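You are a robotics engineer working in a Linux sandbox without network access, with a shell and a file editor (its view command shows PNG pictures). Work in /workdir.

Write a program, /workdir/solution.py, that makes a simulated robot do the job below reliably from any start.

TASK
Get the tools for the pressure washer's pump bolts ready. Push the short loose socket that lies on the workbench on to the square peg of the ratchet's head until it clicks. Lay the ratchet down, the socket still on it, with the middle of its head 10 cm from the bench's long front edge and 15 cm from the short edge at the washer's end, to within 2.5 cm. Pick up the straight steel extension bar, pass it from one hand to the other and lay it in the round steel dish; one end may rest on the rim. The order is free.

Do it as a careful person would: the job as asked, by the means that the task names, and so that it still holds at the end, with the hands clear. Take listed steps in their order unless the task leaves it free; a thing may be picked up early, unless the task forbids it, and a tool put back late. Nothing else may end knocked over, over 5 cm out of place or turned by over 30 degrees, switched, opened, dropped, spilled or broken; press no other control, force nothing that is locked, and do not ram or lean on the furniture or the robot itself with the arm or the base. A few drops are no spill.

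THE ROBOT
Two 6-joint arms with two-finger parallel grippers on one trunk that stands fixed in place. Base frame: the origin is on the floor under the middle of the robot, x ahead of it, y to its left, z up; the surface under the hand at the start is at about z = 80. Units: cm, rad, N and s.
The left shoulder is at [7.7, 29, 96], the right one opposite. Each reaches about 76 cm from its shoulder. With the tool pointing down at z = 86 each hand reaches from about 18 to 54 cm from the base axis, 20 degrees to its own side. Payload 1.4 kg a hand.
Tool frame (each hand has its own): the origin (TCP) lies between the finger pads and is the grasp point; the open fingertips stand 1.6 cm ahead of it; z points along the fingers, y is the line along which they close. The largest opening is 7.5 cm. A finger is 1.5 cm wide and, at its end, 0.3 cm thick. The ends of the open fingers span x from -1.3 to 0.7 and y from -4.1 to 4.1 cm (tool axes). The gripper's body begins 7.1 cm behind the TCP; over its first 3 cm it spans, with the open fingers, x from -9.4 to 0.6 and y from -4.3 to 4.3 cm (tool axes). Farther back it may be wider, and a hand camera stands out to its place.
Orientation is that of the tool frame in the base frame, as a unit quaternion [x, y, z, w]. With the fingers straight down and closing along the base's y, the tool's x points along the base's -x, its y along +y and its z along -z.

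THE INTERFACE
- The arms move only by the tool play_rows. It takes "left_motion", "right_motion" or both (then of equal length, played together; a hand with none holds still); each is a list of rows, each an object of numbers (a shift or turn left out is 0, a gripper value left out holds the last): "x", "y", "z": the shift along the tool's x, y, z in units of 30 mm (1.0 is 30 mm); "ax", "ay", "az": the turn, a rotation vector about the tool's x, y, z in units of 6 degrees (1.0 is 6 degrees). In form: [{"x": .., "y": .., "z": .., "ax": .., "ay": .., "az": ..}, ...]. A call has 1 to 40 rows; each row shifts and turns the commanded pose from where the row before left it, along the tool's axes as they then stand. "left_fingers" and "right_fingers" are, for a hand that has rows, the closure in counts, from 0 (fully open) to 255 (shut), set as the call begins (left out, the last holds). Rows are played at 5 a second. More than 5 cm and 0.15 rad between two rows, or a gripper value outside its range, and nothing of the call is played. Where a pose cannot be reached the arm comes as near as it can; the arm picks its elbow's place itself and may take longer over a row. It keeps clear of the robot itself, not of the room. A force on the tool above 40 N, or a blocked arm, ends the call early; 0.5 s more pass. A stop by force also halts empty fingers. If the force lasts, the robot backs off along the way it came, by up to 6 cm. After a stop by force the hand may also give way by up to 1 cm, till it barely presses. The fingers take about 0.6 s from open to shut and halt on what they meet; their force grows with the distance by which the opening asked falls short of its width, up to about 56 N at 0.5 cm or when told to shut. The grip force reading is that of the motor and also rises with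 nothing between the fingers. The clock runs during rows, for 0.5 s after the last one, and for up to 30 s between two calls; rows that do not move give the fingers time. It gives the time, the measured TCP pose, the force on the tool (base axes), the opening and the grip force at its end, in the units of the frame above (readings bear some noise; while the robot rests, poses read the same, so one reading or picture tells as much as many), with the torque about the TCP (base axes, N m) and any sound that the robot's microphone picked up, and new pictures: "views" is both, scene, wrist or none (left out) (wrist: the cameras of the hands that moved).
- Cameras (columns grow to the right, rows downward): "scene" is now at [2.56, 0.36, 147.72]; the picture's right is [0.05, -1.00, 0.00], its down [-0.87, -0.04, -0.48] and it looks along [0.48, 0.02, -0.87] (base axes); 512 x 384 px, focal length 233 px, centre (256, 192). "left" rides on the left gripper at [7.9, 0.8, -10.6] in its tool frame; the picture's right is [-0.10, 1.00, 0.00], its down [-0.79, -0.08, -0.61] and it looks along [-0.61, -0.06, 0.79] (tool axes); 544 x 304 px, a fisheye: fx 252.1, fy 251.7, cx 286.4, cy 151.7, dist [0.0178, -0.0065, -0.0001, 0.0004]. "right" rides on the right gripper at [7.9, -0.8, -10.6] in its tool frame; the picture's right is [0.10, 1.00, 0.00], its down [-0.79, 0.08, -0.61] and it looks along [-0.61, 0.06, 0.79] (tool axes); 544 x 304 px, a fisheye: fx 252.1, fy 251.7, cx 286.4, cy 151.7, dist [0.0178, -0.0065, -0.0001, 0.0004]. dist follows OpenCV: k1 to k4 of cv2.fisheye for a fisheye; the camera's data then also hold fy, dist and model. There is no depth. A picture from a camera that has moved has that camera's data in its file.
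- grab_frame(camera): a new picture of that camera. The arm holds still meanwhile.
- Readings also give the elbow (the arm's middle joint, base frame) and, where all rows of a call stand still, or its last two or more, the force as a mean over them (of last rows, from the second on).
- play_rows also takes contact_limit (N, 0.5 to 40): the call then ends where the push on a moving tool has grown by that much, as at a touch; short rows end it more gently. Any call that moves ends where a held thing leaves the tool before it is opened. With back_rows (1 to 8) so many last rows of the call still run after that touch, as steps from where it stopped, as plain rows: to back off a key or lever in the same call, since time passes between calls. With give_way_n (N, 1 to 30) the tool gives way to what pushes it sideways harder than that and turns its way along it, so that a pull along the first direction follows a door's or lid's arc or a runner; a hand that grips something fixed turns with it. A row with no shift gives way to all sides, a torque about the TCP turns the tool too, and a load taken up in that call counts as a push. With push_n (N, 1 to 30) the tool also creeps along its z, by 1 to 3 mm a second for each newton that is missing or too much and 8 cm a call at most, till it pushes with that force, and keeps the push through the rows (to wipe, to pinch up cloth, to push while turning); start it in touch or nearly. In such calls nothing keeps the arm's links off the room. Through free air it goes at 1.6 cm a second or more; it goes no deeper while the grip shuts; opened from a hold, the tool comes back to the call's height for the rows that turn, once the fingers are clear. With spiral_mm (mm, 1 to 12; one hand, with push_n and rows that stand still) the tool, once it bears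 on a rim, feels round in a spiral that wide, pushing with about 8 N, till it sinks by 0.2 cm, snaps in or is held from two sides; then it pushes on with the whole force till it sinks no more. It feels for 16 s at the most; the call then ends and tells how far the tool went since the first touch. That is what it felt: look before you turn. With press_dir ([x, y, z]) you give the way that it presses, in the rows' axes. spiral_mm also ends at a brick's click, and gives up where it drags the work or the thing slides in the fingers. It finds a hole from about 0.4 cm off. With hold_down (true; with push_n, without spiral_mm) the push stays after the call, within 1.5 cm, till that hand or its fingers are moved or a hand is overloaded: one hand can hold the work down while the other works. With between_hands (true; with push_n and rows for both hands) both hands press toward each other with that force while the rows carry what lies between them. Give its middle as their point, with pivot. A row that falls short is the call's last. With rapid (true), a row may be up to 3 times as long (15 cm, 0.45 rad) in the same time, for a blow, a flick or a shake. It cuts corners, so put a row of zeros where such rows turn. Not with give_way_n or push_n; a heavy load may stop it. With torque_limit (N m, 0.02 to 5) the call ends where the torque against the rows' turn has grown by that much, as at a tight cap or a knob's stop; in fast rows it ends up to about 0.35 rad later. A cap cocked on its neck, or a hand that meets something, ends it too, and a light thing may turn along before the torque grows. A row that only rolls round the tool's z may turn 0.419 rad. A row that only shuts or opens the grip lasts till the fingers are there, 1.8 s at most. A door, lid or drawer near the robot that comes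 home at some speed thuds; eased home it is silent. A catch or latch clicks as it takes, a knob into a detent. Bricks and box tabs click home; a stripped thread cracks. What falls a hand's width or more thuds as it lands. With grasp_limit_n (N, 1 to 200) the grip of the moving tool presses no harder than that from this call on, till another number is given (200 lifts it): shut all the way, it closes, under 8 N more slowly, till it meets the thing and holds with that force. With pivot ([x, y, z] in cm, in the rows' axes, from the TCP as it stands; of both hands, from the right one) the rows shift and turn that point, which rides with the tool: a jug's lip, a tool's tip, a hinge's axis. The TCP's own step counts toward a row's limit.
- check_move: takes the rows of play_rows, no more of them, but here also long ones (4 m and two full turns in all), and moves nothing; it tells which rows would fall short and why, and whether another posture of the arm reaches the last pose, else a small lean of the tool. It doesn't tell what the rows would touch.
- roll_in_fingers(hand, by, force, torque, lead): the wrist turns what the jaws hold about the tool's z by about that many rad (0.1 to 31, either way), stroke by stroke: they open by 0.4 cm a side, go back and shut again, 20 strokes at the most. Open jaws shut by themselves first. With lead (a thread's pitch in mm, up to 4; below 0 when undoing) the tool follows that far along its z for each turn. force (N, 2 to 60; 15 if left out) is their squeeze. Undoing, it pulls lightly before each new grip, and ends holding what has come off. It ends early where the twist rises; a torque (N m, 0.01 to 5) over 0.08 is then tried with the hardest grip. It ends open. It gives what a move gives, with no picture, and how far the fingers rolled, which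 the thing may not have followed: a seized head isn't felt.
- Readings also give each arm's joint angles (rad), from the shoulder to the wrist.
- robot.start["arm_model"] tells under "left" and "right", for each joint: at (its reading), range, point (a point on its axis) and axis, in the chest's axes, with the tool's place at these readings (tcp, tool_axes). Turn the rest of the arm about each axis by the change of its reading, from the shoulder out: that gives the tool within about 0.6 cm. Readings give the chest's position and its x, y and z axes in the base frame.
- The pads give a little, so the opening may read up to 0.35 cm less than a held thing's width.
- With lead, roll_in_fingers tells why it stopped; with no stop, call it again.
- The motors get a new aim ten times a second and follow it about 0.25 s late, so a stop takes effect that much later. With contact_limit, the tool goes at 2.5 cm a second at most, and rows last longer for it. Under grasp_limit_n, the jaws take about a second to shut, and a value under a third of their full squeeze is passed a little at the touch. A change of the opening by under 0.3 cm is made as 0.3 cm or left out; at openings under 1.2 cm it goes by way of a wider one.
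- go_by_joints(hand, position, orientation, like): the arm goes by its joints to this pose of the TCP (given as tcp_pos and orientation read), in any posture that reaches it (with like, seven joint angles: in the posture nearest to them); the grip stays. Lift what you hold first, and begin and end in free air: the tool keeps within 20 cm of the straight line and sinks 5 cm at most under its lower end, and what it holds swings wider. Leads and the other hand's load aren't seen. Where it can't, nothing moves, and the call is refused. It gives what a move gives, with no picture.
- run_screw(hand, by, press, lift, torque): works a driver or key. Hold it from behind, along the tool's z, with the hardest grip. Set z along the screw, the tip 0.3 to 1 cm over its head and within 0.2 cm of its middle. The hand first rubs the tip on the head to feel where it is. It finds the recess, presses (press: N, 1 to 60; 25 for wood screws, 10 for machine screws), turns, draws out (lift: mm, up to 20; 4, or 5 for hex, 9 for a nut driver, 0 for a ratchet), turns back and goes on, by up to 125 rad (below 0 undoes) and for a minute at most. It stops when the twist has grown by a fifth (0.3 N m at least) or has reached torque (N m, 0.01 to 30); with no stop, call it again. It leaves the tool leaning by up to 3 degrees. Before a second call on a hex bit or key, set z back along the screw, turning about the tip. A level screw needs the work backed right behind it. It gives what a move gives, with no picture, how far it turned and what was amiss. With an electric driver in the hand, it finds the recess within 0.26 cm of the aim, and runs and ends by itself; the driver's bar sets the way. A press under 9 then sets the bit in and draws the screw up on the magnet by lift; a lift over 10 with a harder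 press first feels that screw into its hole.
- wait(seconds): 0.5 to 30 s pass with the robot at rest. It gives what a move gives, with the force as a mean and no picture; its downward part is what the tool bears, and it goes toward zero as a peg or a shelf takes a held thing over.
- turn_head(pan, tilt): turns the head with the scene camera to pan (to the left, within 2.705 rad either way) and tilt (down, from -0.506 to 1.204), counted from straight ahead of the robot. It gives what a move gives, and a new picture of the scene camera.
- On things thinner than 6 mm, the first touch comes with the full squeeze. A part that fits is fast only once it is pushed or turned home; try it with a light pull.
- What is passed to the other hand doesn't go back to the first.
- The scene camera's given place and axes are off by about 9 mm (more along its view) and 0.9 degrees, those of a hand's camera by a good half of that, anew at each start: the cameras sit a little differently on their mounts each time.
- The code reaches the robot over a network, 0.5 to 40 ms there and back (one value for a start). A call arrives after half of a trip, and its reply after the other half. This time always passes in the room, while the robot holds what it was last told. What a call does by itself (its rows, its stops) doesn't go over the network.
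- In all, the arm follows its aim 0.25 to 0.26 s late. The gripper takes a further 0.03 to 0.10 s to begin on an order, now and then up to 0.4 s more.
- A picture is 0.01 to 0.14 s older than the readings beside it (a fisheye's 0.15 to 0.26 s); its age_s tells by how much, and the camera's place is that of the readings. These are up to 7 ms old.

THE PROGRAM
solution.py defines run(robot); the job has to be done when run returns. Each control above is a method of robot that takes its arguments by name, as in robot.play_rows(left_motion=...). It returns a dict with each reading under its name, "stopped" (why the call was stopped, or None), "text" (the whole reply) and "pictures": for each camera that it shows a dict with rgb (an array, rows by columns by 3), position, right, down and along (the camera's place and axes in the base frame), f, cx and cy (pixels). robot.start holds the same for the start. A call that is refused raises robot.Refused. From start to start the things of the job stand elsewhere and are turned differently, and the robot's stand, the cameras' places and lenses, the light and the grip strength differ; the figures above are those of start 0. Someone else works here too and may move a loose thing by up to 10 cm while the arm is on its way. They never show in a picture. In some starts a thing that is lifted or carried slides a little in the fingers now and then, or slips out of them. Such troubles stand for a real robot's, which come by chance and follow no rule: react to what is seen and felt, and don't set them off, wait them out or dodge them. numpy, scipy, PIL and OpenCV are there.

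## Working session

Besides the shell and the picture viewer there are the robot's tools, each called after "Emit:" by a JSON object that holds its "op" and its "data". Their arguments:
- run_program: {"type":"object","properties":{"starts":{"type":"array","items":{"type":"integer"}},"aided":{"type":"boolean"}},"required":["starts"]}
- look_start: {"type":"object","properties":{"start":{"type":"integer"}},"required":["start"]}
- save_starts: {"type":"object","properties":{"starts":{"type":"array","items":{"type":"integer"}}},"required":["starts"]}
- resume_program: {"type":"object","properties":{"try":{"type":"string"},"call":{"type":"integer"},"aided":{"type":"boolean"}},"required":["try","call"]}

Start 0 reads:
clock: 0.0
left_tcp_pos: [30.93, 12.76, 99.67]
left_orientation: [0.003, 1.0, 0.001, 0.004]
left_contact_force: [0.2, 0.5, -0.5]
left_moment: [0.0, 0.0, -0.05]
left_finger_gap: 7.5
left_grip_force: 0.0
left_joint angles: [0.536, 0.258, 0.0, 1.464, 1.412, 1.578, 0.531]
left_elbow: [13.5, 25.48, 121.51]
right_tcp_pos: [30.58, -13.11, 99.65]
right_orientation: [-0.002, 1.0, 0.003, 0.001]
right_contact_force: [-1.0, 0.1, 0.0]
right_moment: [0.0, 0.03, -0.01]
right_finger_gap: 7.5
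right_grip_force: 0.1
right_joint angles: [0.525, 0.241, 0.0, 1.489, 1.407, 1.566, 0.522]
right_elbow: [13.2, -25.81, 121.6]
chest position: [0.02, 0.01, 96.0]
chest axes: [[1.0, -0.0002, 0.0], [0.0002, 1.0, 0.0], [0.0, 0.0, 1.0]]
head pan, tilt: [0.051, 1.065]
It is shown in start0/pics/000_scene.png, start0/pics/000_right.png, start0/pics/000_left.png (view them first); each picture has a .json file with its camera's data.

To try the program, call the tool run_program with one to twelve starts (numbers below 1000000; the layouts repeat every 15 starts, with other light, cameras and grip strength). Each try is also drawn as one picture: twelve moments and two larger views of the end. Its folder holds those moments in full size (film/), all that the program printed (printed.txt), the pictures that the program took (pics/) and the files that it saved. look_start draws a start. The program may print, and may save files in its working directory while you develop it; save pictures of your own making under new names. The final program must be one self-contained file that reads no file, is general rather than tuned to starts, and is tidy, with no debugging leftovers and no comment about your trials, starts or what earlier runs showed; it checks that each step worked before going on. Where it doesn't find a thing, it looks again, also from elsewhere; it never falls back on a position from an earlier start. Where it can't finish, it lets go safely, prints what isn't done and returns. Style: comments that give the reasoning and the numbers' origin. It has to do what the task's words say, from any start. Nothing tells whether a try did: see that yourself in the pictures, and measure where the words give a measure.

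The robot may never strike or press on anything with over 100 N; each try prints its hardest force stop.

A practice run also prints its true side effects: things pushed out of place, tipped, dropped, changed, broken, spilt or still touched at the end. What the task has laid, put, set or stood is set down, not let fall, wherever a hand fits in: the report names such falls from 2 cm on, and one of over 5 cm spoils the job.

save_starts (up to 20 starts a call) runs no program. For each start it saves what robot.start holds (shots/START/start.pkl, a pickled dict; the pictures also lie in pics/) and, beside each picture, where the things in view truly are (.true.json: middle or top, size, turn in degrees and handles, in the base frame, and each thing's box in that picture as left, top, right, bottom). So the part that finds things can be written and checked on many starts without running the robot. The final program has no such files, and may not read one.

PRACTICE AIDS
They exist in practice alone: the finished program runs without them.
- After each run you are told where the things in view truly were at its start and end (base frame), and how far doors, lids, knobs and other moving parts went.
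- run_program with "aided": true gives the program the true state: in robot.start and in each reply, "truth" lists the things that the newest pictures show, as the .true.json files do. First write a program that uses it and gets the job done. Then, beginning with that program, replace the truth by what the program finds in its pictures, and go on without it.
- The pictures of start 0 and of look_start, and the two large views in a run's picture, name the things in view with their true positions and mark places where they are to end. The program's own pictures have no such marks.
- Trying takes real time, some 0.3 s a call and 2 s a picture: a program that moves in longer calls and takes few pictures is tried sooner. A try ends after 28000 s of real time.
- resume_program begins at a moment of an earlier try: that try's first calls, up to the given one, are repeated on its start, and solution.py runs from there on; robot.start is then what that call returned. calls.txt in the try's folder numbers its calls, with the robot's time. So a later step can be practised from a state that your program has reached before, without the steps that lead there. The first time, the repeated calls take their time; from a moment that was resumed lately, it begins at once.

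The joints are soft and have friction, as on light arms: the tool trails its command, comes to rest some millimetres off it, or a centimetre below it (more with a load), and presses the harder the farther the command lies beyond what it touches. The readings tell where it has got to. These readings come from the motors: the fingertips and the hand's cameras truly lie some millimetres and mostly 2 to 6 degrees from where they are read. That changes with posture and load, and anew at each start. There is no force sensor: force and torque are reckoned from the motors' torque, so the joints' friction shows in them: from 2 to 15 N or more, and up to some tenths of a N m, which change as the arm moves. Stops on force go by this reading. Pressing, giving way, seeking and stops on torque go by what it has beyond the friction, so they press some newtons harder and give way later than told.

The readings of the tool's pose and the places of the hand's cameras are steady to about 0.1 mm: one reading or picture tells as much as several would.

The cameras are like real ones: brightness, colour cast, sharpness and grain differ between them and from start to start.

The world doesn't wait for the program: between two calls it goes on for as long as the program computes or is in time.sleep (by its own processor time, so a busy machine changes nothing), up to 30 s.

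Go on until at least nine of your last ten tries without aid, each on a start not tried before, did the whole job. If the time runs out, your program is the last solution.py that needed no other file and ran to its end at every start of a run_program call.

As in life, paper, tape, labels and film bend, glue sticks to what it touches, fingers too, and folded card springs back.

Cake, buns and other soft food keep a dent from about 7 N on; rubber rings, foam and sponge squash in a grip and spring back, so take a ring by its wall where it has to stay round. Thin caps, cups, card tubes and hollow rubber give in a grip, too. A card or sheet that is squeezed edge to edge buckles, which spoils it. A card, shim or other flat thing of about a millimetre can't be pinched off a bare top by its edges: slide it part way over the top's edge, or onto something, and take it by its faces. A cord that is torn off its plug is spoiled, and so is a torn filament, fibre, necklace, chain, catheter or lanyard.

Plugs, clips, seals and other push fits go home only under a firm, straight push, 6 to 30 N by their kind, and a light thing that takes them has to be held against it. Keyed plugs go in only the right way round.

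```bash
cd /workdir; ls -laR . | head -50; cat start0/pics/*.json; nproc; free -g; python3 -V; python3 -c "import numpy, scipy, cv2, PIL; print(numpy.__version__, scipy.__version__, cv2.__version__, PIL.__version__)"
```

```text
.:
total 16
drwxr-xr-x  4 agent agent 4096 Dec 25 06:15 .
drwxr-xr-x 22 root  root  4096 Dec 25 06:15 ..
drwxr-xr-x  2 agent agent 4096 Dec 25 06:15 pics
drwxr-xr-x  3 agent agent 4096 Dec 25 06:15 start0

./pics:
total 8
drwxr-xr-x 2 agent agent 4096 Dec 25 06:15 .
drwxr-xr-x 4 agent agent 4096 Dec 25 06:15 ..

./start0:
total 12
drwxr-xr-x 3 agent agent 4096 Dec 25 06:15 .
drwxr-xr-x 4 agent agent 4096 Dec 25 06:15 ..
drwxr-xr-x 2 agent agent 4096 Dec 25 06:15 pics

./start0/pics:
total 752
drwxr-xr-x 2 agent agent   4096 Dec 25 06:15 .
drwxr-xr-x 3 agent agent   4096 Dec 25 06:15 ..
-rw-r--r-- 1 agent agent    274 Jan  1  1970 000_left.json
-rw-r--r-- 1 agent agent 204150 Jan  1  1970 000_left.png
-rw-r--r-- 1 agent agent    272 Jan  1  1970 000_right.json
-rw-r--r-- 1 agent agent 229498 Jan  1  1970 000_right.png
-rw-r--r-- 1 agent agent    194 Jan  1  1970 000_scene.json
-rw-r--r-- 1 agent agent 311147 Jan  1  1970 000_scene.png
{"position": [22.88, 13.51, 110.22], "right": [0.1027, 0.9947, 0.0035], "down": [0.7813, -0.0828, 0.6187], "along": [0.6157, -0.0608, -0.7857], "f": 252.1, "cx": 286.4, "cy": 151.7, "fy": 251.7, "dist": [0.0178, -0.0065, -0.0001, 0.0004], "model": "fisheye", "age_s": 0.213}{"position": [22.64, -14.03, 110.26], "right": [-0.1008, 0.9949, 0.0074], "down": [0.7858, 0.0751, 0.6139], "along": [0.6102, 0.0677, -0.7894], "f": 252.1, "cx": 286.4, "cy": 151.7, "fy": 251.7, "dist": [0.0178, -0.0065, -0.0001, 0.0004], "model": "fisheye", "age_s": 0.2}{"position": [2.56, 0.36, 147.72], "right": [0.0502, -0.9987, 0.0], "down": [-0.8737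, -0.0439, -0.4845], "along": [0.4839, 0.0243, -0.8748], "f": 232.6, "cx": 256.0, "cy": 192.0, "age_s": 0.028}2
               total        used        free      shared  buff/cache   available
Mem:               3           0           3           0           0           3
Swap:              0           0           0
Python 3.13.15
2.3.5 1.16.1 4.12.0 12.3.0
```

View /workdir/start0/pics/000_scene.png

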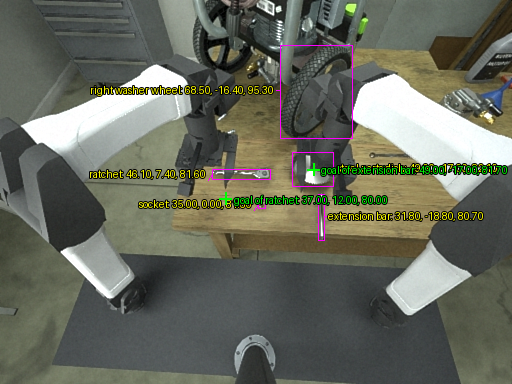

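View /workdir/start0/pics/000_right.png

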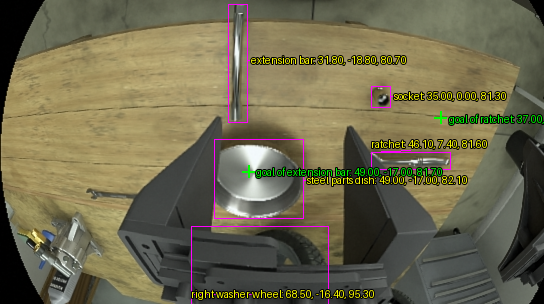

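View /workdir/start0/pics/000_left.png

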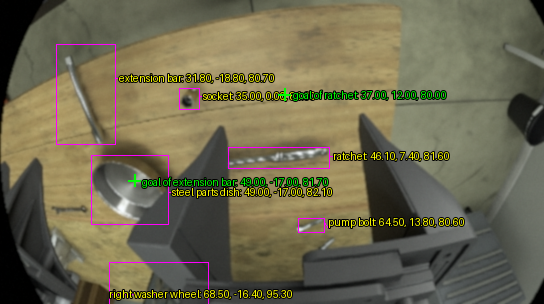

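Emit:
{"op": "save_starts", "data": {"starts": [0,1,2,3,4,5,6,7,8,9,10,11,12,13,14]}}

```text
shots/0: start.pkl, pics/000_scene.true.json, pics/000_right.true.json, pics/000_left.true.json
shots/1: start.pkl, pics/000_scene.true.json, pics/000_right.true.json, pics/000_left.true.json
shots/2: start.pkl, pics/000_scene.true.json, pics/000_right.true.json, pics/000_left.true.json
shots/3: start.pkl, pics/000_scene.true.json, pics/000_right.true.json, pics/000_left.true.json
shots/4: start.pkl, pics/000_scene.true.json, pics/000_right.true.json, pics/000_left.true.json
shots/5: start.pkl, pics/000_scene.true.json, pics/000_right.true.json, pics/000_left.true.json
shots/6: start.pkl, pics/000_scene.true.json, pics/000_right.true.json, pics/000_left.true.json
shots/7: start.pkl, pics/000_scene.true.json, pics/000_right.true.json, pics/000_left.true.json
shots/8: start.pkl, pics/000_scene.true.json, pics/000_right.true.json, pics/000_left.true.json
shots/9: start.pkl, pics/000_scene.true.json, pics/000_right.true.json, pics/000_left.true.json
shots/10: start.pkl, pics/000_scene.true.json, pics/000_right.true.json, pics/000_left.true.json
shots/11: start.pkl, pics/000_scene.true.json, pics/000_right.true.json, pics/000_left.true.json
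shots/12: start.pkl, pics/000_scene.true.json, pics/000_right.true.json, pics/000_left.true.json
shots/13: start.pkl, pics/000_scene.true.json, pics/000_right.true.json, pics/000_left.true.json
shots/14: start.pkl, pics/000_scene.true.json, pics/000_right.true.json, pics/000_left.true.json
```

```bash
cd /workdir; ls shots/0 shots/0/pics; cat shots/0/pics/000_scene.true.json; echo; cat shots/0/pics/000_left.true.json; echo; python3 -c "
import pickle, numpy as np
s=pickle.load(open('shots/0/start.pkl','rb'))
for k,v in s.items():
    if k=='pictures':
        for c,p in v.items(): print(c,{a:(b if a!='rgb' else b.shape) for a,b in p.items()})
    else: print(k,':',v)
"
```

```text
shots/0:
pics
start.pkl

shots/0/pics:
000_left.json
000_left.png
000_left.true.json
000_right.json
000_right.png
000_right.true.json
000_scene.json
000_scene.png
000_scene.true.json
{"time_s": 0.0, "things": [{"name": "ratchet", "centre": [46.1, 7.4, 81.6], "size": [19.8, 3.3, 2.9], "yaw": -90.0, "tilt": 23, "foot_top_z": [79.4, 83.7], "box": [212, 169, 270, 179]}, {"name": "workbench", "top": [68.2, -47.4, 80.0], "size": [147.3, 81.5], "yaw": -90.0}, {"name": "extension bar", "centre": [31.8, -18.8, 80.7], "size": [1.8, 1.7, 15.0], "yaw": -91.0, "tilt": 91, "foot_top_z": [79.4, 82.1], "box": [318, 194, 324, 240]}, {"name": "steel parts dish", "centre": [49.0, -17.0, 82.1], "size": [15.0, 14.6, 4.2], "yaw": -90.0, "tilt": 0, "foot_top_z": [80.0, 84.2], "box": [292, 152, 333, 186]}, {"name": "socket", "centre": [35.0, 0.0, 81.3], "size": [2.0, 2.0, 2.7], "yaw": -90.0, "tilt": 0, "foot_top_z": [80.0, 82.7], "box": [258, 199, 265, 208]}, {"name": "right washer wheel", "centre": [68.5, -16.4, 95.3], "moves": "turns", "axis": [-0.7, -0.71, 0.02], "pivot": [68.5, -16.4, 95.3], "now": 0.0, "shut_open":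 [0.0, 360.0], "box": [280, 45, 352, 138]}, {"name": "pump bolt", "centre": [64.5, 13.8, 80.6], "size": [1.7, 1.7, 5.4], "yaw": -138.0, "tilt": 84, "foot_top_z": [79.3, 81.9]}]}
{"time_s": 0.0, "things": [{"name": "ratchet", "centre": [46.1, 7.4, 81.6], "size": [19.8, 3.3, 2.9], "yaw": -90.0, "tilt": 23, "foot_top_z": [79.4, 83.7], "box": [228, 147, 329, 168]}, {"name": "workbench", "top": [68.2, -47.4, 80.0], "size": [147.3, 81.5], "yaw": -90.0}, {"name": "extension bar", "centre": [31.8, -18.8, 80.7], "size": [1.8, 1.7, 15.0], "yaw": -91.0, "tilt": 91, "foot_top_z": [79.4, 82.1], "box": [56, 44, 115, 144]}, {"name": "steel parts dish", "centre": [49.0, -17.0, 82.1], "size": [15.0, 14.6, 4.2], "yaw": -90.0, "tilt": 0, "foot_top_z": [80.0, 84.2], "box": [91, 155, 168, 224]}, {"name": "socket", "centre": [35.0, 0.0, 81.3], "size": [2.0, 2.0, 2.7], "yaw": -90.0, "tilt": 0, "foot_top_z": [80.0, 82.7], "box": [179, 88, 199, 109]}, {"name": "right washer wheel", "centre": [68.5, -16.4, 95.3], "moves": "turns", "axis": [-0.7, -0.71, 0.02], "pivot": [68.5, -16.4, 95.3], "now": 0.0, "shut_open": [0.0, 360.0], "box": [109, 262, 208, 384]}, {"name": "pump bolt", "centre": [64.5, 13.8, 80.6], "size": [1.7, 1.7, 5.4], "yaw": -138.0, "tilt": 84, "foot_top_z": [79.3, 81.9], "box": [298, 218, 324, 232]}]}
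stopped : None
text : clock: 0.0
left_tcp_pos: [30.93, 12.76, 99.67]
left_orientation: [0.003, 1.0, 0.001, 0.004]
left_contact_force: [0.2, 0.5, -0.5]
left_moment: [0.0, 0.0, -0.05]
left_finger_gap: 7.5
left_grip_force: 0.0
left_joint angles: [0.536, 0.258, 0.0, 1.464, 1.412, 1.578, 0.531]
left_elbow: [13.5, 25.48, 121.51]
right_tcp_pos: [30.58, -13.11, 99.65]
right_orientation: [-0.002, 1.0, 0.003, 0.001]
right_contact_force: [-1.0, 0.1, 0.0]
right_moment: [0.0, 0.03, -0.01]
right_finger_gap: 7.5
right_grip_force: 0.1
right_joint angles: [0.525, 0.241, 0.0, 1.489, 1.407, 1.566, 0.522]
right_elbow: [13.2, -25.81, 121.6]
chest position: [0.02, 0.01, 96.0]
chest axes: [[1.0, -0.0002, 0.0], [0.0002, 1.0, 0.0], [0.0, 0.0, 1.0]]
head pan, tilt: [0.051, 1.065]
clock : 0.0
left_tcp_pos : [30.93, 12.76, 99.67]
left_orientation : [0.003, 1.0, 0.001, 0.004]
left_contact_force : [0.2, 0.5, -0.5]
left_moment : [0.0, 0.0, -0.05]
left_finger_gap : 7.5
left_grip_force : 0.0
left_joint angles : [0.536, 0.258, 0.0, 1.464, 1.412, 1.578, 0.531]
left_elbow : [13.5, 25.48, 121.51]
right_tcp_pos : [30.58, -13.11, 99.65]
right_orientation : [-0.002, 1.0, 0.003, 0.001]
right_contact_force : [-1.0, 0.1, 0.0]
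right_moment : [0.0, 0.03, -0.01]
right_finger_gap : 7.5
right_grip_force : 0.1
right_joint angles : [0.525, 0.241, 0.0, 1.489, 1.407, 1.566, 0.522]
right_elbow : [13.2, -25.81, 121.6]
chest position : [0.02, 0.01, 96.0]
chest axes : [[1.0, -0.0002, 0.0], [0.0002, 1.0, 0.0], [0.0, 0.0, 1.0]]
head pan, tilt : [0.051, 1.065]
scene {'position': array([  2.56,   0.36, 147.72]), 'right': array([ 0.0502, -0.9987,  0.    ]), 'down': array([-0.8737, -0.0439, -0.4845]), 'along': array([ 0.4839,  0.0243, -0.8748]), 'f': 232.6, 'cx': 256.0, 'cy': 192.0, 'age_s': 0.028, 'rgb': (384, 512, 3)}
right {'position': array([ 22.64, -14.03, 110.26]), 'right': array([-0.1008,  0.9949,  0.0074]), 'down': array([0.7858, 0.0751, 0.6139]), 'along': array([ 0.6102,  0.0677, -0.7894]), 'f': 252.1, 'cx': 286.4, 'cy': 151.7, 'fy': 251.7, 'dist': array([ 0.0178, -0.0065, -0.0001,  0.0004]), 'model': 'fisheye', 'age_s': 0.2, 'rgb': (304, 544, 3)}
left {'position': array([ 22.88,  13.51, 110.22]), 'right': array([0.1027, 0.9947, 0.0035]), 'down': array([ 0.7813, -0.0828,  0.6187]), 'along': array([ 0.6157, -0.0608, -0.7857]), 'f': 252.1, 'cx': 286.4, 'cy': 151.7, 'fy': 251.7, 'dist': array([ 0.0178, -0.0065, -0.0001,  0.0004]), 'model': 'fisheye', 'age_s': 0.213, 'rgb': (304, 544, 3)}
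arm_model : {'left': {'at': [0.53512, 0.25866, 0.0, 1.46468, 1.41232, 1.5769, 0.53023], 'range': [[-2.58309, 3.01942], [-1.53589, 2.05949], [0.0, 0.0], [0.03491, 3.05433], [-1.53589, 1.53589], [0.03491, 3.10669], [-2.05949, 2.05949]], 'point': [[6.0, 30.0, -4.09], [7.72, 28.98, 0.0], [7.72, 28.98, 0.0], [13.53, 25.53, 25.52], [35.14, 12.72, 27.73], [38.58, 10.69, 20.35], [35.21, 12.71, 16.8]], 'axis': [[0.0, 0.0, -1.0], [0.5099, 0.8602, 0.0], [0.0, 0.0, 0.0], [0.5099, 0.8602, 0.0], [0.5099, 0.8602, 0.0], [0.8602, -0.5099, 0.0059], [-0.0082, -0.0023, 1.0]], 'slides': [False, False, False, False, False, False, False], 'tcp': [30.92, 12.76, 3.66], 'tool_axes': [[-1.0, 0.0048, -0.0082], [0.0048, 1.0, 0.0023], [0.0082, 0.0023, -1.0]]}, 'right': {'at': [0.52517, 0.24103, 0.0, 1.48824, 1.40743, 1.56504, 0.5215], 'range': [[-2.58309, 3.01942], [-1.53589, 2.05949], [0.0, 0.0], [0.03491, 3.05433], [-1.53589, 1.53589], [0.03491, 3.10669], [-2.05949, 2.05949]], 'point': [[6.0, -30.0, -4.09], [7.73, -29.0, 0.0], [7.73, -29.0, 0.0], [13.18, -25.83, 25.64], [34.93, -13.23, 27.69], [38.38, -11.23, 20.31], [34.97, -13.19, 16.76]], 'axis': [[0.0, 0.0, 1.0], [-0.5014, 0.8652, 0.0], [0.0, 0.0, 0.0], [-0.5014, 0.8652, 0.0], [-0.5014, 0.8652, 0.0], [-0.8652, -0.5014, -0.0047], [0.0011, 0.0074, -1.0]], 'slides': [False, False, False, False, False, False, False], 'tcp': [30.58, -13.11, 3.66], 'tool_axes': [[-1.0, -0.0038, -0.0012], [-0.0038, 1.0, 0.0074], [0.0011, 0.0074, -1.0]]}}
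```

```bash
cd /workdir; python3 -c "
from PIL import Image
import pickle
for j in range(2):
    W=Image.new('RGB',(512*3,384*3))
    for i in range(9):
        n=j*9+i
        if n>14: break
        s=pickle.load(open(f'shots/{n}/start.pkl','rb'))
        W.paste(Image.fromarray(s['pictures']['scene']['rgb']),(512*(i%3),384*(i//3)))
    W.save(f'/tmp/m{j}.png')
"
```

```text
(no output)
```

View /tmp/m0.png

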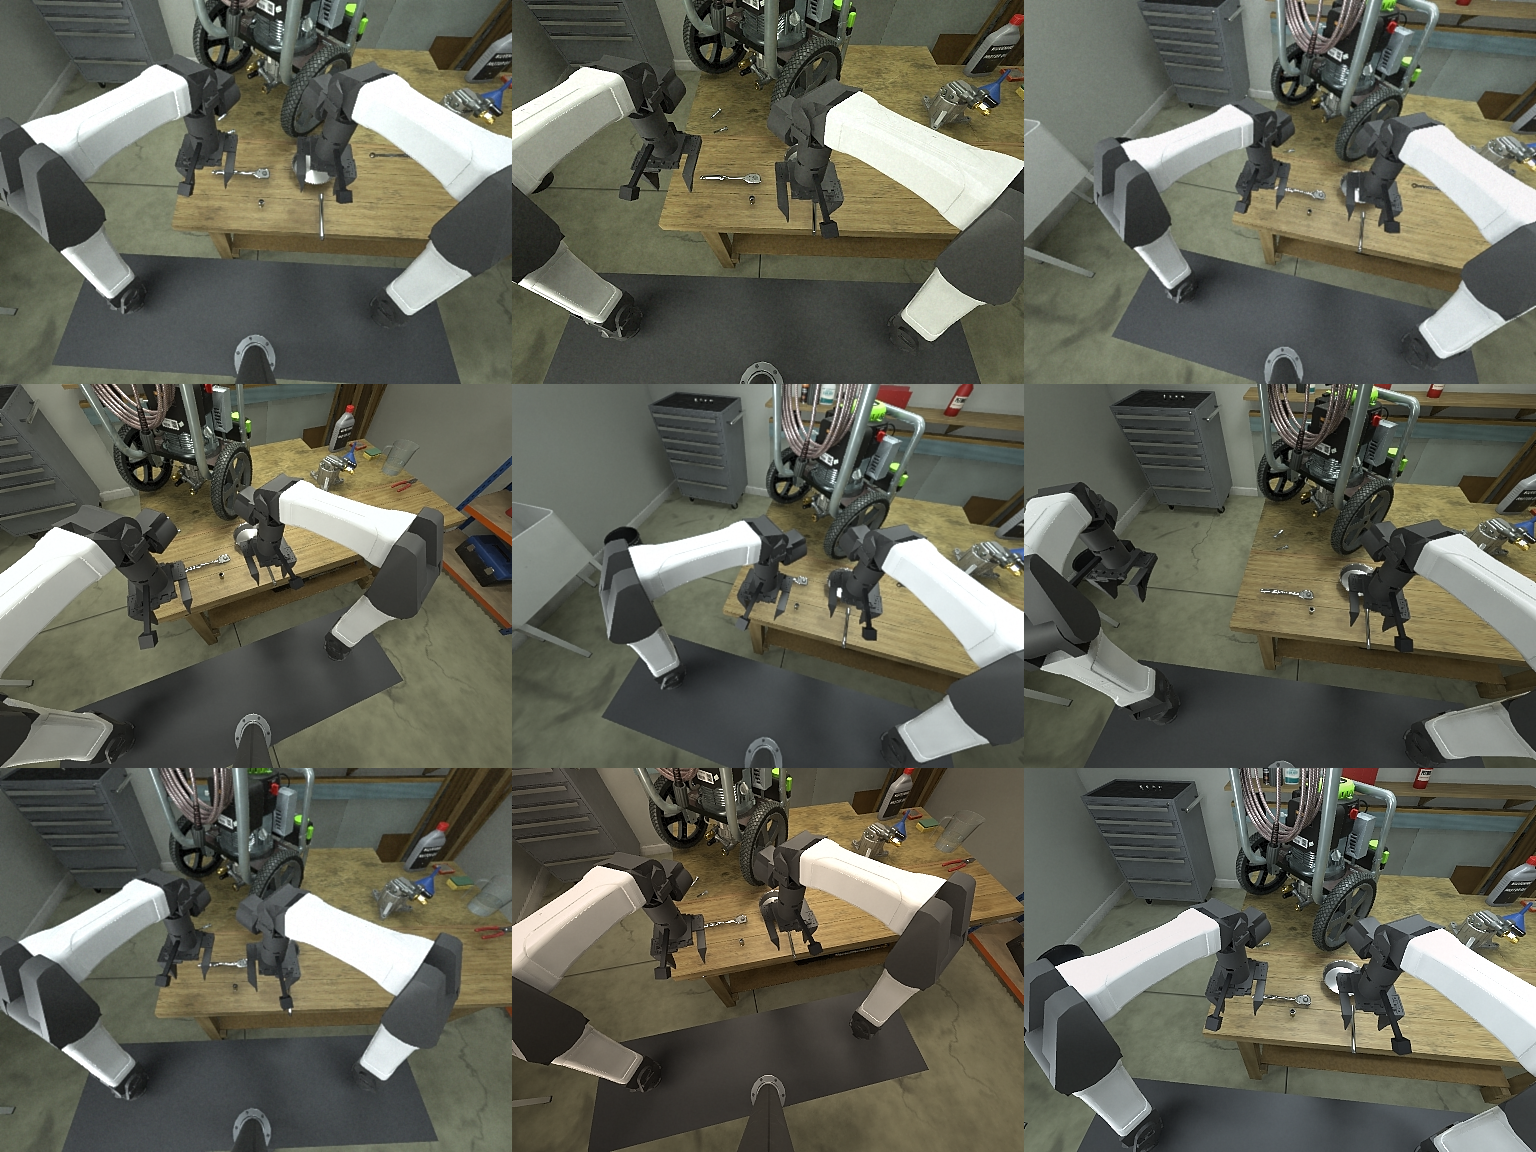

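```bash
cd /workdir; python3 -c "
import json,pickle
for n in range(15):
    T={}
    for c in ['scene','left','right']:
        for t in json.load(open(f'shots/{n}/pics/000_{c}.true.json'))['things']: T[t['name']]=t
    s=pickle.load(open(f'shots/{n}/start.pkl','rb'))
    print(n, s['head pan, tilt'], s['left_tcp_pos'], s['right_tcp_pos'], s['pictures']['scene']['f'])
    for k,t in T.items():
        if 'wheel' in k: print('   ',k,t['centre']); continue
        print('   ',k,t.get('centre',t.get('top')),t.get('size'),t.get('yaw'),t.get('tilt'),t.get('foot_top_z'))
"
```

```text
0 [0.051, 1.065] [30.93, 12.76, 99.67] [30.58, -13.11, 99.65] 232.6
    ratchet [46.1, 7.4, 81.6] [19.8, 3.3, 2.9] -90.0 23 [79.4, 83.7]
    workbench [68.2, -47.4, 80.0] [147.3, 81.5] -90.0 None None
    extension bar [31.8, -18.8, 80.7] [1.8, 1.7, 15.0] -91.0 91 [79.4, 82.1]
    steel parts dish [49.0, -17.0, 82.1] [15.0, 14.6, 4.2] -90.0 0 [80.0, 84.2]
    socket [35.0, 0.0, 81.3] [2.0, 2.0, 2.7] -90.0 0 [80.0, 82.7]
    right washer wheel [68.5, -16.4, 95.3]
    pump bolt [64.5, 13.8, 80.6] [1.7, 1.7, 5.4] -138.0 84 [79.3, 81.9]
1 [0.028, 1.033] [32.93, 21.71, 99.62] [26.25, -7.75, 99.64] 244.1
    ratchet [47.8, 12.6, 81.6] [19.8, 3.3, 2.9] -90.0 23 [79.4, 83.7]
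    workbench [73.2, -42.3, 80.0] [147.3, 81.5] -90.0 None None
    extension bar [36.9, -13.8, 80.7] [1.8, 1.7, 15.0] -91.0 91 [79.4, 82.1]
    steel parts dish [54.0, -12.0, 82.1] [15.0, 14.6, 4.2] -90.0 0 [80.0, 84.2]
    socket [40.0, 5.0, 81.3] [2.0, 2.0, 2.7] -90.0 0 [80.0, 82.7]
    pump bolt [69.5, 18.8, 80.6] [1.7, 1.7, 5.4] -138.0 84 [79.3, 81.9]
2 [0.223, 0.998] [30.25, 13.82, 99.63] [30.82, -12.7, 99.74] 207.8
    ratchet [48.3, 4.9, 81.6] [19.8, 3.3, 2.9] -90.0 23 [79.4, 83.7]
    workbench [73.2, -47.4, 80.0] [147.3, 81.5] -90.0 None None
    extension bar [36.8, -18.8, 80.7] [1.8, 1.7, 15.0] -91.0 91 [79.4, 82.1]
    steel parts dish [54.0, -17.0, 82.1] [15.0, 14.6, 4.2] -90.0 0 [80.0, 84.2]
    socket [40.0, 0.0, 81.3] [2.0, 2.0, 2.7] -90.0 0 [80.0, 82.7]
    right washer wheel [73.5, -16.4, 95.3]
    pump bolt [69.5, 13.8, 80.6] [1.7, 1.7, 5.4] -138.0 84 [79.3, 81.9]
3 [-0.356, 1.019] [25.37, 9.83, 102.66] [28.21, -17.7, 99.6] 199.2
    ratchet [52.5, -0.6, 81.6] [19.8, 3.3, 2.9] -90.0 23 [79.4, 83.7]
    workbench [78.2, -52.4, 80.0] [147.3, 81.5] -90.0 None None
    extension bar [41.8, -23.8, 80.7] [1.8, 1.7, 15.0] -91.0 91 [79.4, 82.1]
    steel parts dish [59.0, -22.0, 82.1] [15.0, 14.6, 4.2] -90.0 0 [80.0, 84.2]
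    socket [45.0, -5.0, 81.3] [2.0, 2.0, 2.7] -90.0 0 [80.0, 82.7]
4 [0.262, 0.935] [25.69, 9.02, 99.68] [30.7, -13.27, 99.65] 198.6
    ratchet [52.2, 7.4, 81.6] [19.8, 3.3, 2.9] -90.0 23 [79.4, 83.7]
    workbench [73.2, -47.4, 80.0] [147.3, 81.5] -90.0 None None
    extension bar [36.8, -18.8, 80.7] [1.8, 1.7, 15.0] -91.0 91 [79.4, 82.1]
    steel parts dish [54.0, -17.0, 82.1] [15.0, 14.6, 4.2] -90.0 0 [80.0, 84.2]
    socket [40.0, 0.0, 81.3] [2.0, 2.0, 2.7] -90.0 0 [80.0, 82.7]
    right washer wheel [73.5, -16.4, 95.3]
5 [0.136, 0.904] [27.59, 44.22, 101.46] [28.23, -17.77, 99.57] 216.9
    ratchet [46.3, 4.4, 81.6] [19.8, 3.3, 2.9] -90.0 23 [79.4, 83.7]
    workbench [73.2, -52.4, 80.0] [147.3, 81.5] -90.0 None None
    extension bar [36.8, -23.8, 80.7] [1.8, 1.7, 15.0] -91.0 91 [79.4, 82.1]
    steel parts dish [54.0, -22.0, 82.1] [15.0, 14.6, 4.2] -90.0 0 [80.0, 84.2]
    socket [40.0, -5.0, 81.3] [2.0, 2.0, 2.7] -90.0 0 [80.0, 82.7]
6 [-0.04, 0.991] [30.07, 14.89, 99.69] [26.4, -6.68, 99.64] 210.5
    ratchet [44.9, 9.5, 81.6] [19.8, 3.3, 2.9] -90.0 23 [79.4, 83.7]
    workbench [68.2, -42.4, 80.0] [147.3, 81.5] -90.0 None None
    extension bar [31.8, -13.8, 80.7] [1.8, 1.7, 15.0] -91.0 91 [79.4, 82.1]
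    steel parts dish [49.0, -12.0, 82.1] [15.0, 14.6, 4.2] -90.0 0 [80.0, 84.2]
    socket [35.0, 5.0, 81.3] [2.0, 2.0, 2.7] -90.0 0 [80.0, 82.7]
    pump bolt [64.5, 18.8, 80.6] [1.7, 1.7, 5.4] -138.0 84 [79.3, 81.9]
    right washer wheel [68.5, -11.4, 95.3]
7 [-0.223, 1.089] [30.2, 13.91, 99.68] [30.18, -14.34, 99.63] 199.1
    ratchet [55.9, 6.1, 81.6] [19.8, 3.3, 2.9] -90.0 23 [79.4, 83.7]
    workbench [78.2, -47.4, 80.0] [147.3, 81.5] -90.0 None None
    extension bar [41.8, -18.8, 80.7] [1.8, 1.7, 15.0] -91.0 91 [79.4, 82.1]
    steel parts dish [59.0, -17.0, 82.1] [15.0, 14.6, 4.2] -90.0 0 [80.0, 84.2]
    socket [45.0, 0.0, 81.3] [2.0, 2.0, 2.7] -90.0 0 [80.0, 82.7]
8 [0.096, 0.878] [30.4, 13.62, 99.55] [29.05, -16.31, 99.6] 236.7
    ratchet [45.1, 4.1, 81.6] [19.8, 3.3, 2.9] -90.0 23 [79.4, 83.7]
    workbench [73.2, -47.4, 80.0] [147.3, 81.5] -90.0 None None
    extension bar [36.8, -18.8, 80.7] [1.8, 1.7, 15.0] -91.0 91 [79.4, 82.1]
    steel parts dish [54.0, -17.0, 82.1] [15.0, 14.6, 4.2] -90.0 0 [80.0, 84.2]
    socket [40.0, 0.0, 81.3] [2.0, 2.0, 2.7] -90.0 0 [80.0, 82.7]
    pump bolt [69.5, 13.8, 80.6] [1.7, 1.7, 5.4] -138.0 84 [79.3, 81.9]
    right washer wheel [73.5, -16.4, 95.3]
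9 [0.033, 0.838] [27.69, 44.12, 99.38] [28.84, -16.58, 99.6] 191.3
    ratchet [53.0, 2.3, 81.6] [19.8, 3.3, 2.9] -90.0 23 [79.4, 83.7]
    workbench [73.2, -52.4, 80.0] [147.3, 81.5] -90.0 None None
    extension bar [36.8, -23.8, 80.7] [1.8, 1.7, 15.0] -91.0 91 [79.4, 82.1]
    steel parts dish [54.0, -22.0, 82.1] [15.0, 14.6, 4.2] -90.0 0 [80.0, 84.2]
    socket [40.0, -5.0, 81.3] [2.0, 2.0, 2.7] -90.0 0 [80.0, 82.7]
10 [0.068, 1.079] [32.57, 22.44, 99.61] [25.87, -8.63, 99.58] 212.9
    ratchet [45.2, 14.8, 81.6] [19.8, 3.3, 2.9] -90.0 23 [79.4, 83.7]
    workbench [73.2, -42.3, 80.0] [147.3, 81.5] -90.0 None None
    extension bar [36.9, -13.8, 80.7] [1.8, 1.7, 15.0] -91.0 91 [79.4, 82.1]
    steel parts dish [54.0, -12.0, 82.1] [15.0, 14.6, 4.2] -90.0 0 [80.0, 84.2]
    socket [40.0, 5.0, 81.3] [2.0, 2.0, 2.7] -90.0 0 [80.0, 82.7]
    pump bolt [69.5, 18.8, 80.6] [1.7, 1.7, 5.4] -138.0 84 [79.3, 81.9]
11 [-0.202, 1.07] [30.83, 12.46, 99.66] [29.73, -14.98, 99.65] 245.6
    ratchet [43.5, 3.9, 81.6] [19.8, 3.3, 2.9] -90.0 23 [79.4, 83.7]
    workbench [73.2, -47.4, 80.0] [147.3, 81.5] -90.0 None None
    extension bar [36.8, -18.8, 80.7] [1.8, 1.7, 15.0] -91.0 91 [79.4, 82.1]
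    steel parts dish [54.0, -17.0, 82.1] [15.0, 14.6, 4.2] -90.0 0 [80.0, 84.2]
    socket [40.0, 0.0, 81.3] [2.0, 2.0, 2.7] -90.0 0 [80.0, 82.7]
    pump bolt [69.5, 13.8, 80.6] [1.7, 1.7, 5.4] -138.0 84 [79.3, 81.9]
    right washer wheel [73.5, -16.4, 95.3]
12 [-0.063, 0.93] [30.15, 14.13, 99.69] [25.31, -9.87, 101.93] 206.2
    ratchet [47.6, 10.6, 81.6] [19.8, 3.3, 2.9] -90.0 23 [79.4, 83.7]
    workbench [68.2, -42.4, 80.0] [147.3, 81.5] -90.0 None None
    extension bar [31.8, -13.8, 80.7] [1.8, 1.7, 15.0] -91.0 91 [79.4, 82.1]
    steel parts dish [49.0, -12.0, 82.1] [15.0, 14.6, 4.2] -90.0 0 [80.0, 84.2]
    socket [35.0, 5.0, 81.3] [2.0, 2.0, 2.7] -90.0 0 [80.0, 82.7]
    pump bolt [64.5, 18.8, 80.6] [1.7, 1.7, 5.4] -138.0 84 [79.3, 81.9]
    right washer wheel [68.5, -11.4, 95.3]
13 [-0.408, 1.07] [31.27, 11.44, 99.63] [28.35, -17.31, 102.51] 199.4
    ratchet [51.5, 0.2, 81.6] [19.8, 3.3, 2.9] -90.0 23 [79.4, 83.7]
    workbench [78.2, -52.4, 80.0] [147.3, 81.5] -90.0 None None
    extension bar [41.8, -23.8, 80.7] [1.8, 1.7, 15.0] -91.0 91 [79.4, 82.1]
    steel parts dish [59.0, -22.0, 82.1] [15.0, 14.6, 4.2] -90.0 0 [80.0, 84.2]
    socket [45.0, -5.0, 81.3] [2.0, 2.0, 2.7] -90.0 0 [80.0, 82.7]
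14 [0.23, 1.178] [30.37, 13.67, 99.67] [31.24, -11.41, 99.65] 209.1
    ratchet [51.2, 8.6, 81.6] [19.8, 3.3, 2.9] -90.0 23 [79.4, 83.7]
    extension bar [36.8, -18.8, 80.7] [1.8, 1.7, 15.0] -91.0 91 [79.4, 82.1]
    steel parts dish [54.0, -17.0, 82.1] [15.0, 14.6, 4.2] -90.0 0 [80.0, 84.2]
    socket [40.0, 0.0, 81.3] [2.0, 2.0, 2.7] -90.0 0 [80.0, 82.7]
    right washer wheel [73.5, -16.4, 95.3]
    pump bolt [69.5, 13.8, 80.6] [1.7, 1.7, 5.4] -138.0 84 [79.3, 81.9]
```

```bash
cd /workdir; python3 -c "
from PIL import Image
import pickle
W=Image.new('RGB',(544*3,304*4))
for i,n in enumerate([0,1,2,3,6,8]):
    s=pickle.load(open(f'shots/{n}/start.pkl','rb'))
    W.paste(Image.fromarray(s['pictures']['left']['rgb']).rotate(180),(544*(i%3),304*2*(i//3)))
    W.paste(Image.fromarray(s['pictures']['right']['rgb']).rotate(180),(544*(i%3),304*(2*(i//3)+1)))
W.save('/tmp/m0.png')
"
```

```text
(no output)
```

View /tmp/m0.png

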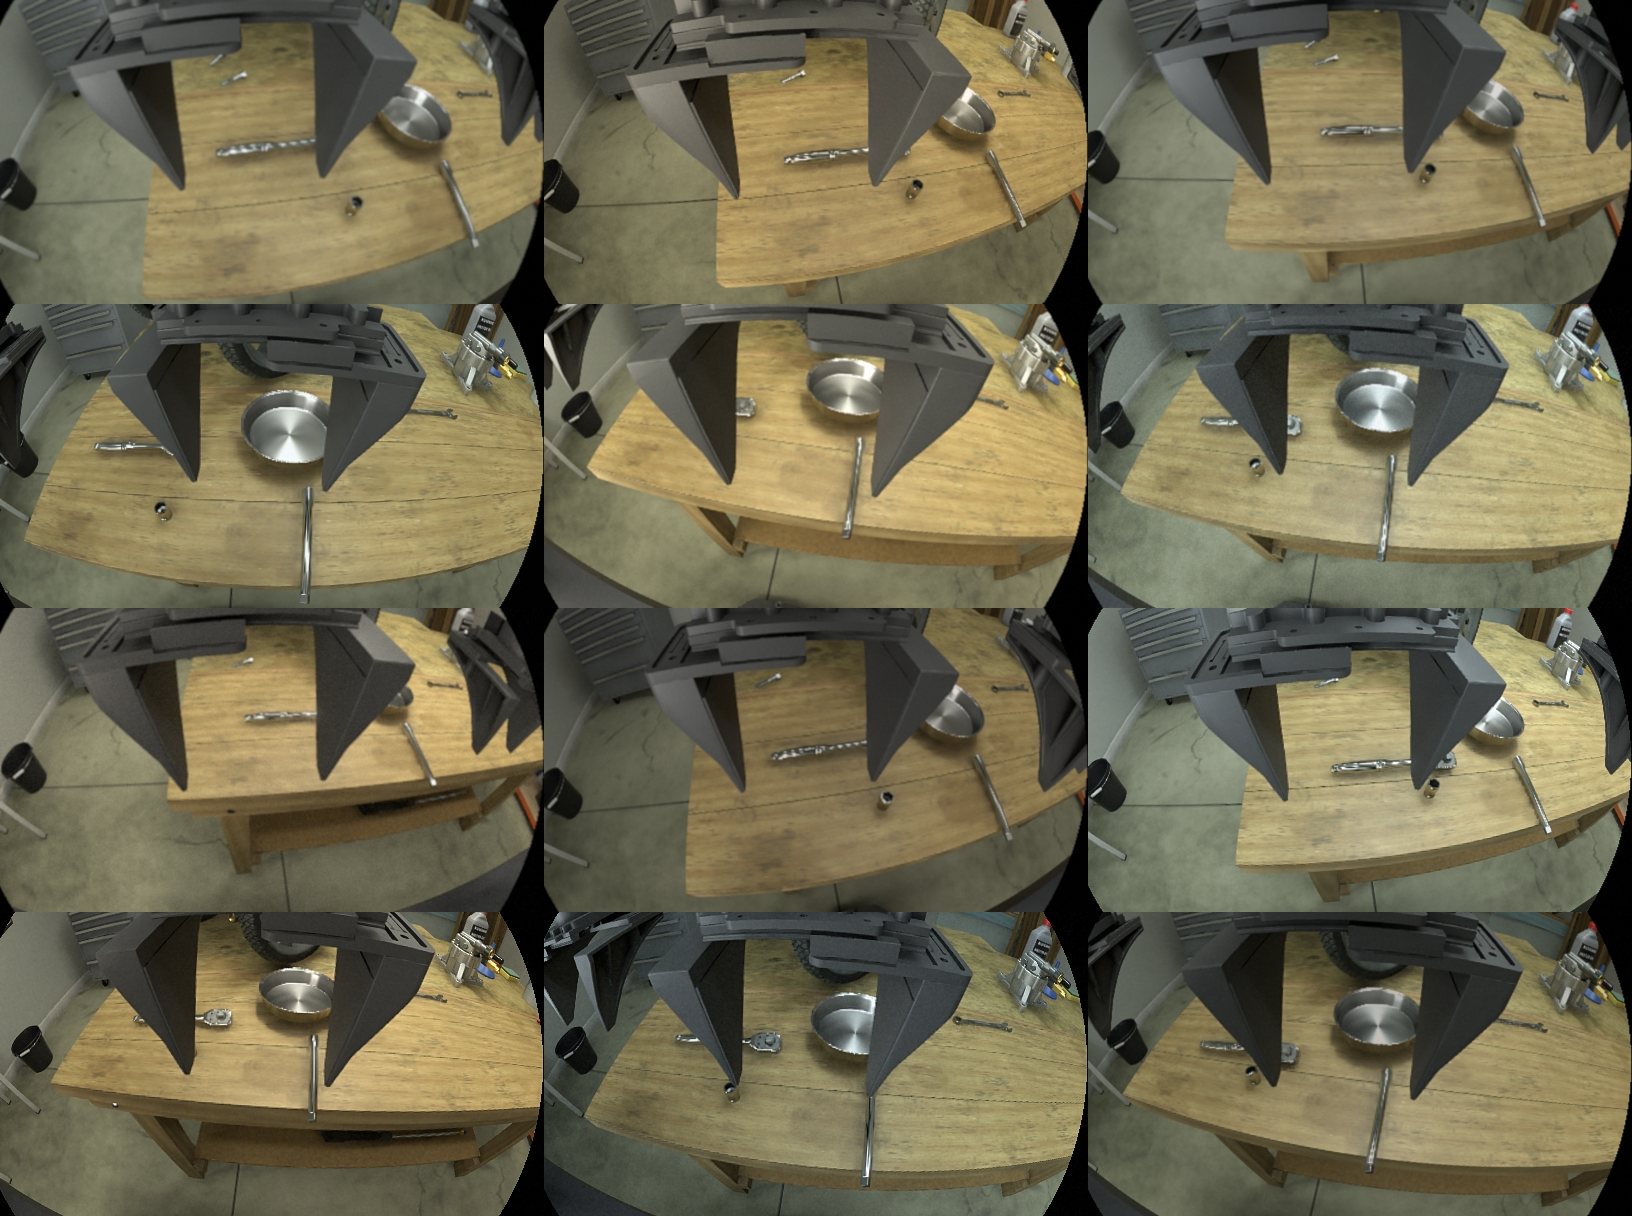

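```bash
cd /workdir; cat > solution.py <<'EOF'
import numpy as np, os, sys, pickle
from scipy.spatial.transform import Rotation as Rot
def pose(r,h): return np.array(r[h+'_tcp_pos'],float), Rot.from_quat(r[h+'_orientation'])
DOWN=Rot.from_quat([0,1,0,0])
def rows_to(p0,R0,p1,R1,step=2.5,astep=0.12):
    d=p1-p0; rv=(R0.inv()*R1).as_rotvec()
    n=max(1,int(np.ceil(max(np.linalg.norm(d)/step,np.linalg.norm(rv)/astep))))
    rows=[];R=R0
    for i in range(n):
        s=R.inv().apply(d/n)/3; a=rv/n/np.radians(6)
        rows.append(dict(x=s[0],y=s[1],z=s[2],ax=a[0],ay=a[1],az=a[2]))
        R=R*Rot.from_rotvec(rv/n)
    return [{k:float(v) for k,v in r.items()} for r in rows]
def run(robot):
    print(os.getcwd(), sys.version)
    r=robot.start
    print(r.get('truth'))
    cmd={h:pose(r,h) for h in ('left','right')}
    def go(h,p,R,views='wrist'):
        nonlocal r
        p=np.array(p,float)
        r=robot.play_rows(**{h+'_motion':rows_to(*cmd[h],p,R)},views=views)
        cmd[h]=(p,R)
        q,Q=pose(r,h)
        print(h,'cmd',p,'err',(q-p).round(2),np.degrees((Q*R.inv()).as_rotvec()).round(2),r[h+'_contact_force'],r['stopped'],r['clock'])
    go('left',[32,25,100],DOWN)
    print(r['text']); print(r.keys())
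    go('right',[44,-1,95],DOWN)
    go('right',[44,-1,88],DOWN)
    go('right',[35,0,88],DOWN)
    go('right',[33,0,86],DOWN)
    # camera looking straight down
    T=Rot.from_rotvec([0,np.radians(35),0])*DOWN
    go('right',[35,0,88],T)
    go('right',[44,0,88],T)
    go('right',[33,-18,92],DOWN)
    go('right',[33,-18,86],DOWN)
    go('right',[30,-30,100],DOWN)
    go('left',[46,7,95],DOWN)
    go('left',[46,0,88],DOWN)
    go('left',[46,10,88],DOWN)
    go('left',[30,30,100],DOWN,'both')
    r=robot.turn_head(pan=0,tilt=1.0)
    print(r['text'])
EOF
```

```text
(no output)
```

Emit:
{"op": "run_program", "data": {"starts": [0], "aided": true}}

```text
start 0: the program ran to its end; ended at 22 s after 15 calls; force stops 0; side effects: none; picture: runs/002_start0/film.png
truly, at the start (base frame, cm): ratchet middle [46.1, 7.4, 81.6], turned -90.0 degrees; workbench top [68.2, -47.4, 80.0], turned -90.0 degrees; extension bar middle [31.8, -18.8, 80.7], turned -91.0 degrees; steel parts dish middle [49.0, -17.0, 82.1], turned -90.0 degrees; socket middle [35.0, 0.0, 81.3], turned -90.0 degrees; right washer wheel middle [68.5, -16.4, 95.3], turned to 0.0 degrees (shut 0.0, open 360.0); pump bolt middle [64.5, 13.8, 80.6], turned -138.0 degrees
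truly, at the end (base frame, cm): ratchet middle [46.1, 7.4, 81.6], turned -90.0 degrees; workbench top [68.2, -47.4, 80.0], turned -90.0 degrees; extension bar middle [31.8, -18.8, 80.7], turned -91.0 degrees; steel parts dish middle [49.0, -17.0, 82.1], turned -90.0 degrees; socket middle [35.0, 0.0, 81.3], turned -90.0 degrees
truly, parts that move: right washer wheel turns from 0 (shut) to 360 (open) degrees: 0 at the start, 0 to 0 on the way, 0 at the end; right engine lug slides from 0 (shut) to 0 (open) mm: 0 at the start, 0 to 0 on the way, 0 at the end; old pump inlet nut turns from 0 (shut) to 360 (open) degrees: -0 at the start, -0 to -0 on the way, -0 at the end
 0.0], [0.0, 0.0, 1.0]]
head pan, tilt: [0.051, 1.065]
dict_keys(['stopped', 'text', 'clock', 'left_tcp_pos', 'left_orientation', 'left_contact_force', 'left_moment', 'left_finger_gap', 'left_grip_force', 'left_joint angles', 'left_elbow', 'right_tcp_pos', 'right_orientation', 'right_contact_force', 'right_moment', 'right_finger_gap', 'right_grip_force', 'right_joint angles', 'right_elbow', "left joints allow a turn about the tool's z of", 'chest position', 'chest axes', 'head pan, tilt', 'truth', 'pictures'])
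right cmd [44. -1. 95.] err [-5.03 -4.75  1.96] [ 0.8  -0.46  0.34] [-6.4, -4.3, -3.1] None 3.3
right cmd [44. -1. 88.] err [-5.03 -4.7   1.47] [0.11 0.34 0.34] [4.6, 2.9, 1.0] None 4.4
right cmd [35.  0. 88.] err [-5.05 -4.64  1.4 ] [0.11 0.46 0.34] [4.6, 4.2, 0.8] None 5.7
right cmd [33.  0. 86.] err [-5.04 -4.58  1.4 ] [0.11 0.46 0.34] [6.2, 5.1, -0.6] None 6.6
right cmd [35.  0. 88.] err [-5.61 -4.64  1.27] [ 0.76 -7.23  0.12] [-5.2, -2.1, -0.8] None 8.3
right cmd [44.  0. 88.] err [-14.43  -4.7    1.22] [ 0.83 -7.23 -0.02] [-5.9, -2.5, -1.4] None 9.1
right cmd [ 33. -18.  92.] err [-14.78  -4.37  -0.53] [ 0.92 -6.65 -0.57] [-0.6, 1.6, 2.3] None 11.4
right cmd [ 33. -18.  86.] err [-14.33  -4.43   1.74] [ 0.92 -6.65 -0.57] [1.3, 0.1, 1.7] None 12.5
right cmd [ 30. -30. 100.] err [-11.33   7.56 -12.26] [ 0.92 -6.65 -0.57] [-0.9, 0.4, 1.2] None 13.2
left cmd [46.  7. 95.] err [-3.22  4.54  1.35] [ 0.   -0.57 -0.11] [-9.3, 4.4, -3.9] None 15.3
left cmd [46.  0. 88.] err [-3.27  4.45  1.52] [-0.11 -0.46 -0.11] [-11.3, 6.8, -2.7] None 16.7
left cmd [46. 10. 88.] err [-3.44  4.32  0.58] [0.46 0.57 0.34] [8.8, -4.1, -0.1] None 18.0
left cmd [ 30.  30. 100.] err [-3.15  4.5   0.93] [0.57 0.   0.23] [3.4, -1.0, 2.3] None 20.9
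clock: 22.0
left_tcp_pos: [26.84, 34.5, 100.93]
left_orientation: [-0.002, 1.0, 0.005, 0.0]
left_contact_force: [3.1, -0.2, -0.1]
left_moment: [0.03, 0.0, 0.04]
left_finger_gap: 7.5
left_grip_force: 0.1
left_joint angles: [-0.171, -0.056, 0.0, 1.765, 1.433, 1.581, -0.168]
left_elbow: [6.51, 30.09, 122.38]
right_tcp_pos: [18.64, -22.46, 87.71]
right_orientation: [0.005, 0.998, 0.007, 0.058]
right_contact_force: [-0.9, 1.4, 1.1]
right_moment: [0.01, 0.04, -0.01]
right_finger_gap: 7.5
right_grip_force: 0.1
right_joint angles: [0.447, -0.382, 0.0, 2.534, 0.881, 1.607, 0.456]
right_elbow: [-1.09, -33.42, 120.52]
chest position: [0.02, 0.01, 96.0]
chest axes: [[1.0, 0.0, 0.0], [0.0, 1.0, 0.0], [0.0, 0.0, 1.0]]
head pan, tilt: [0.002, 1.0]
```

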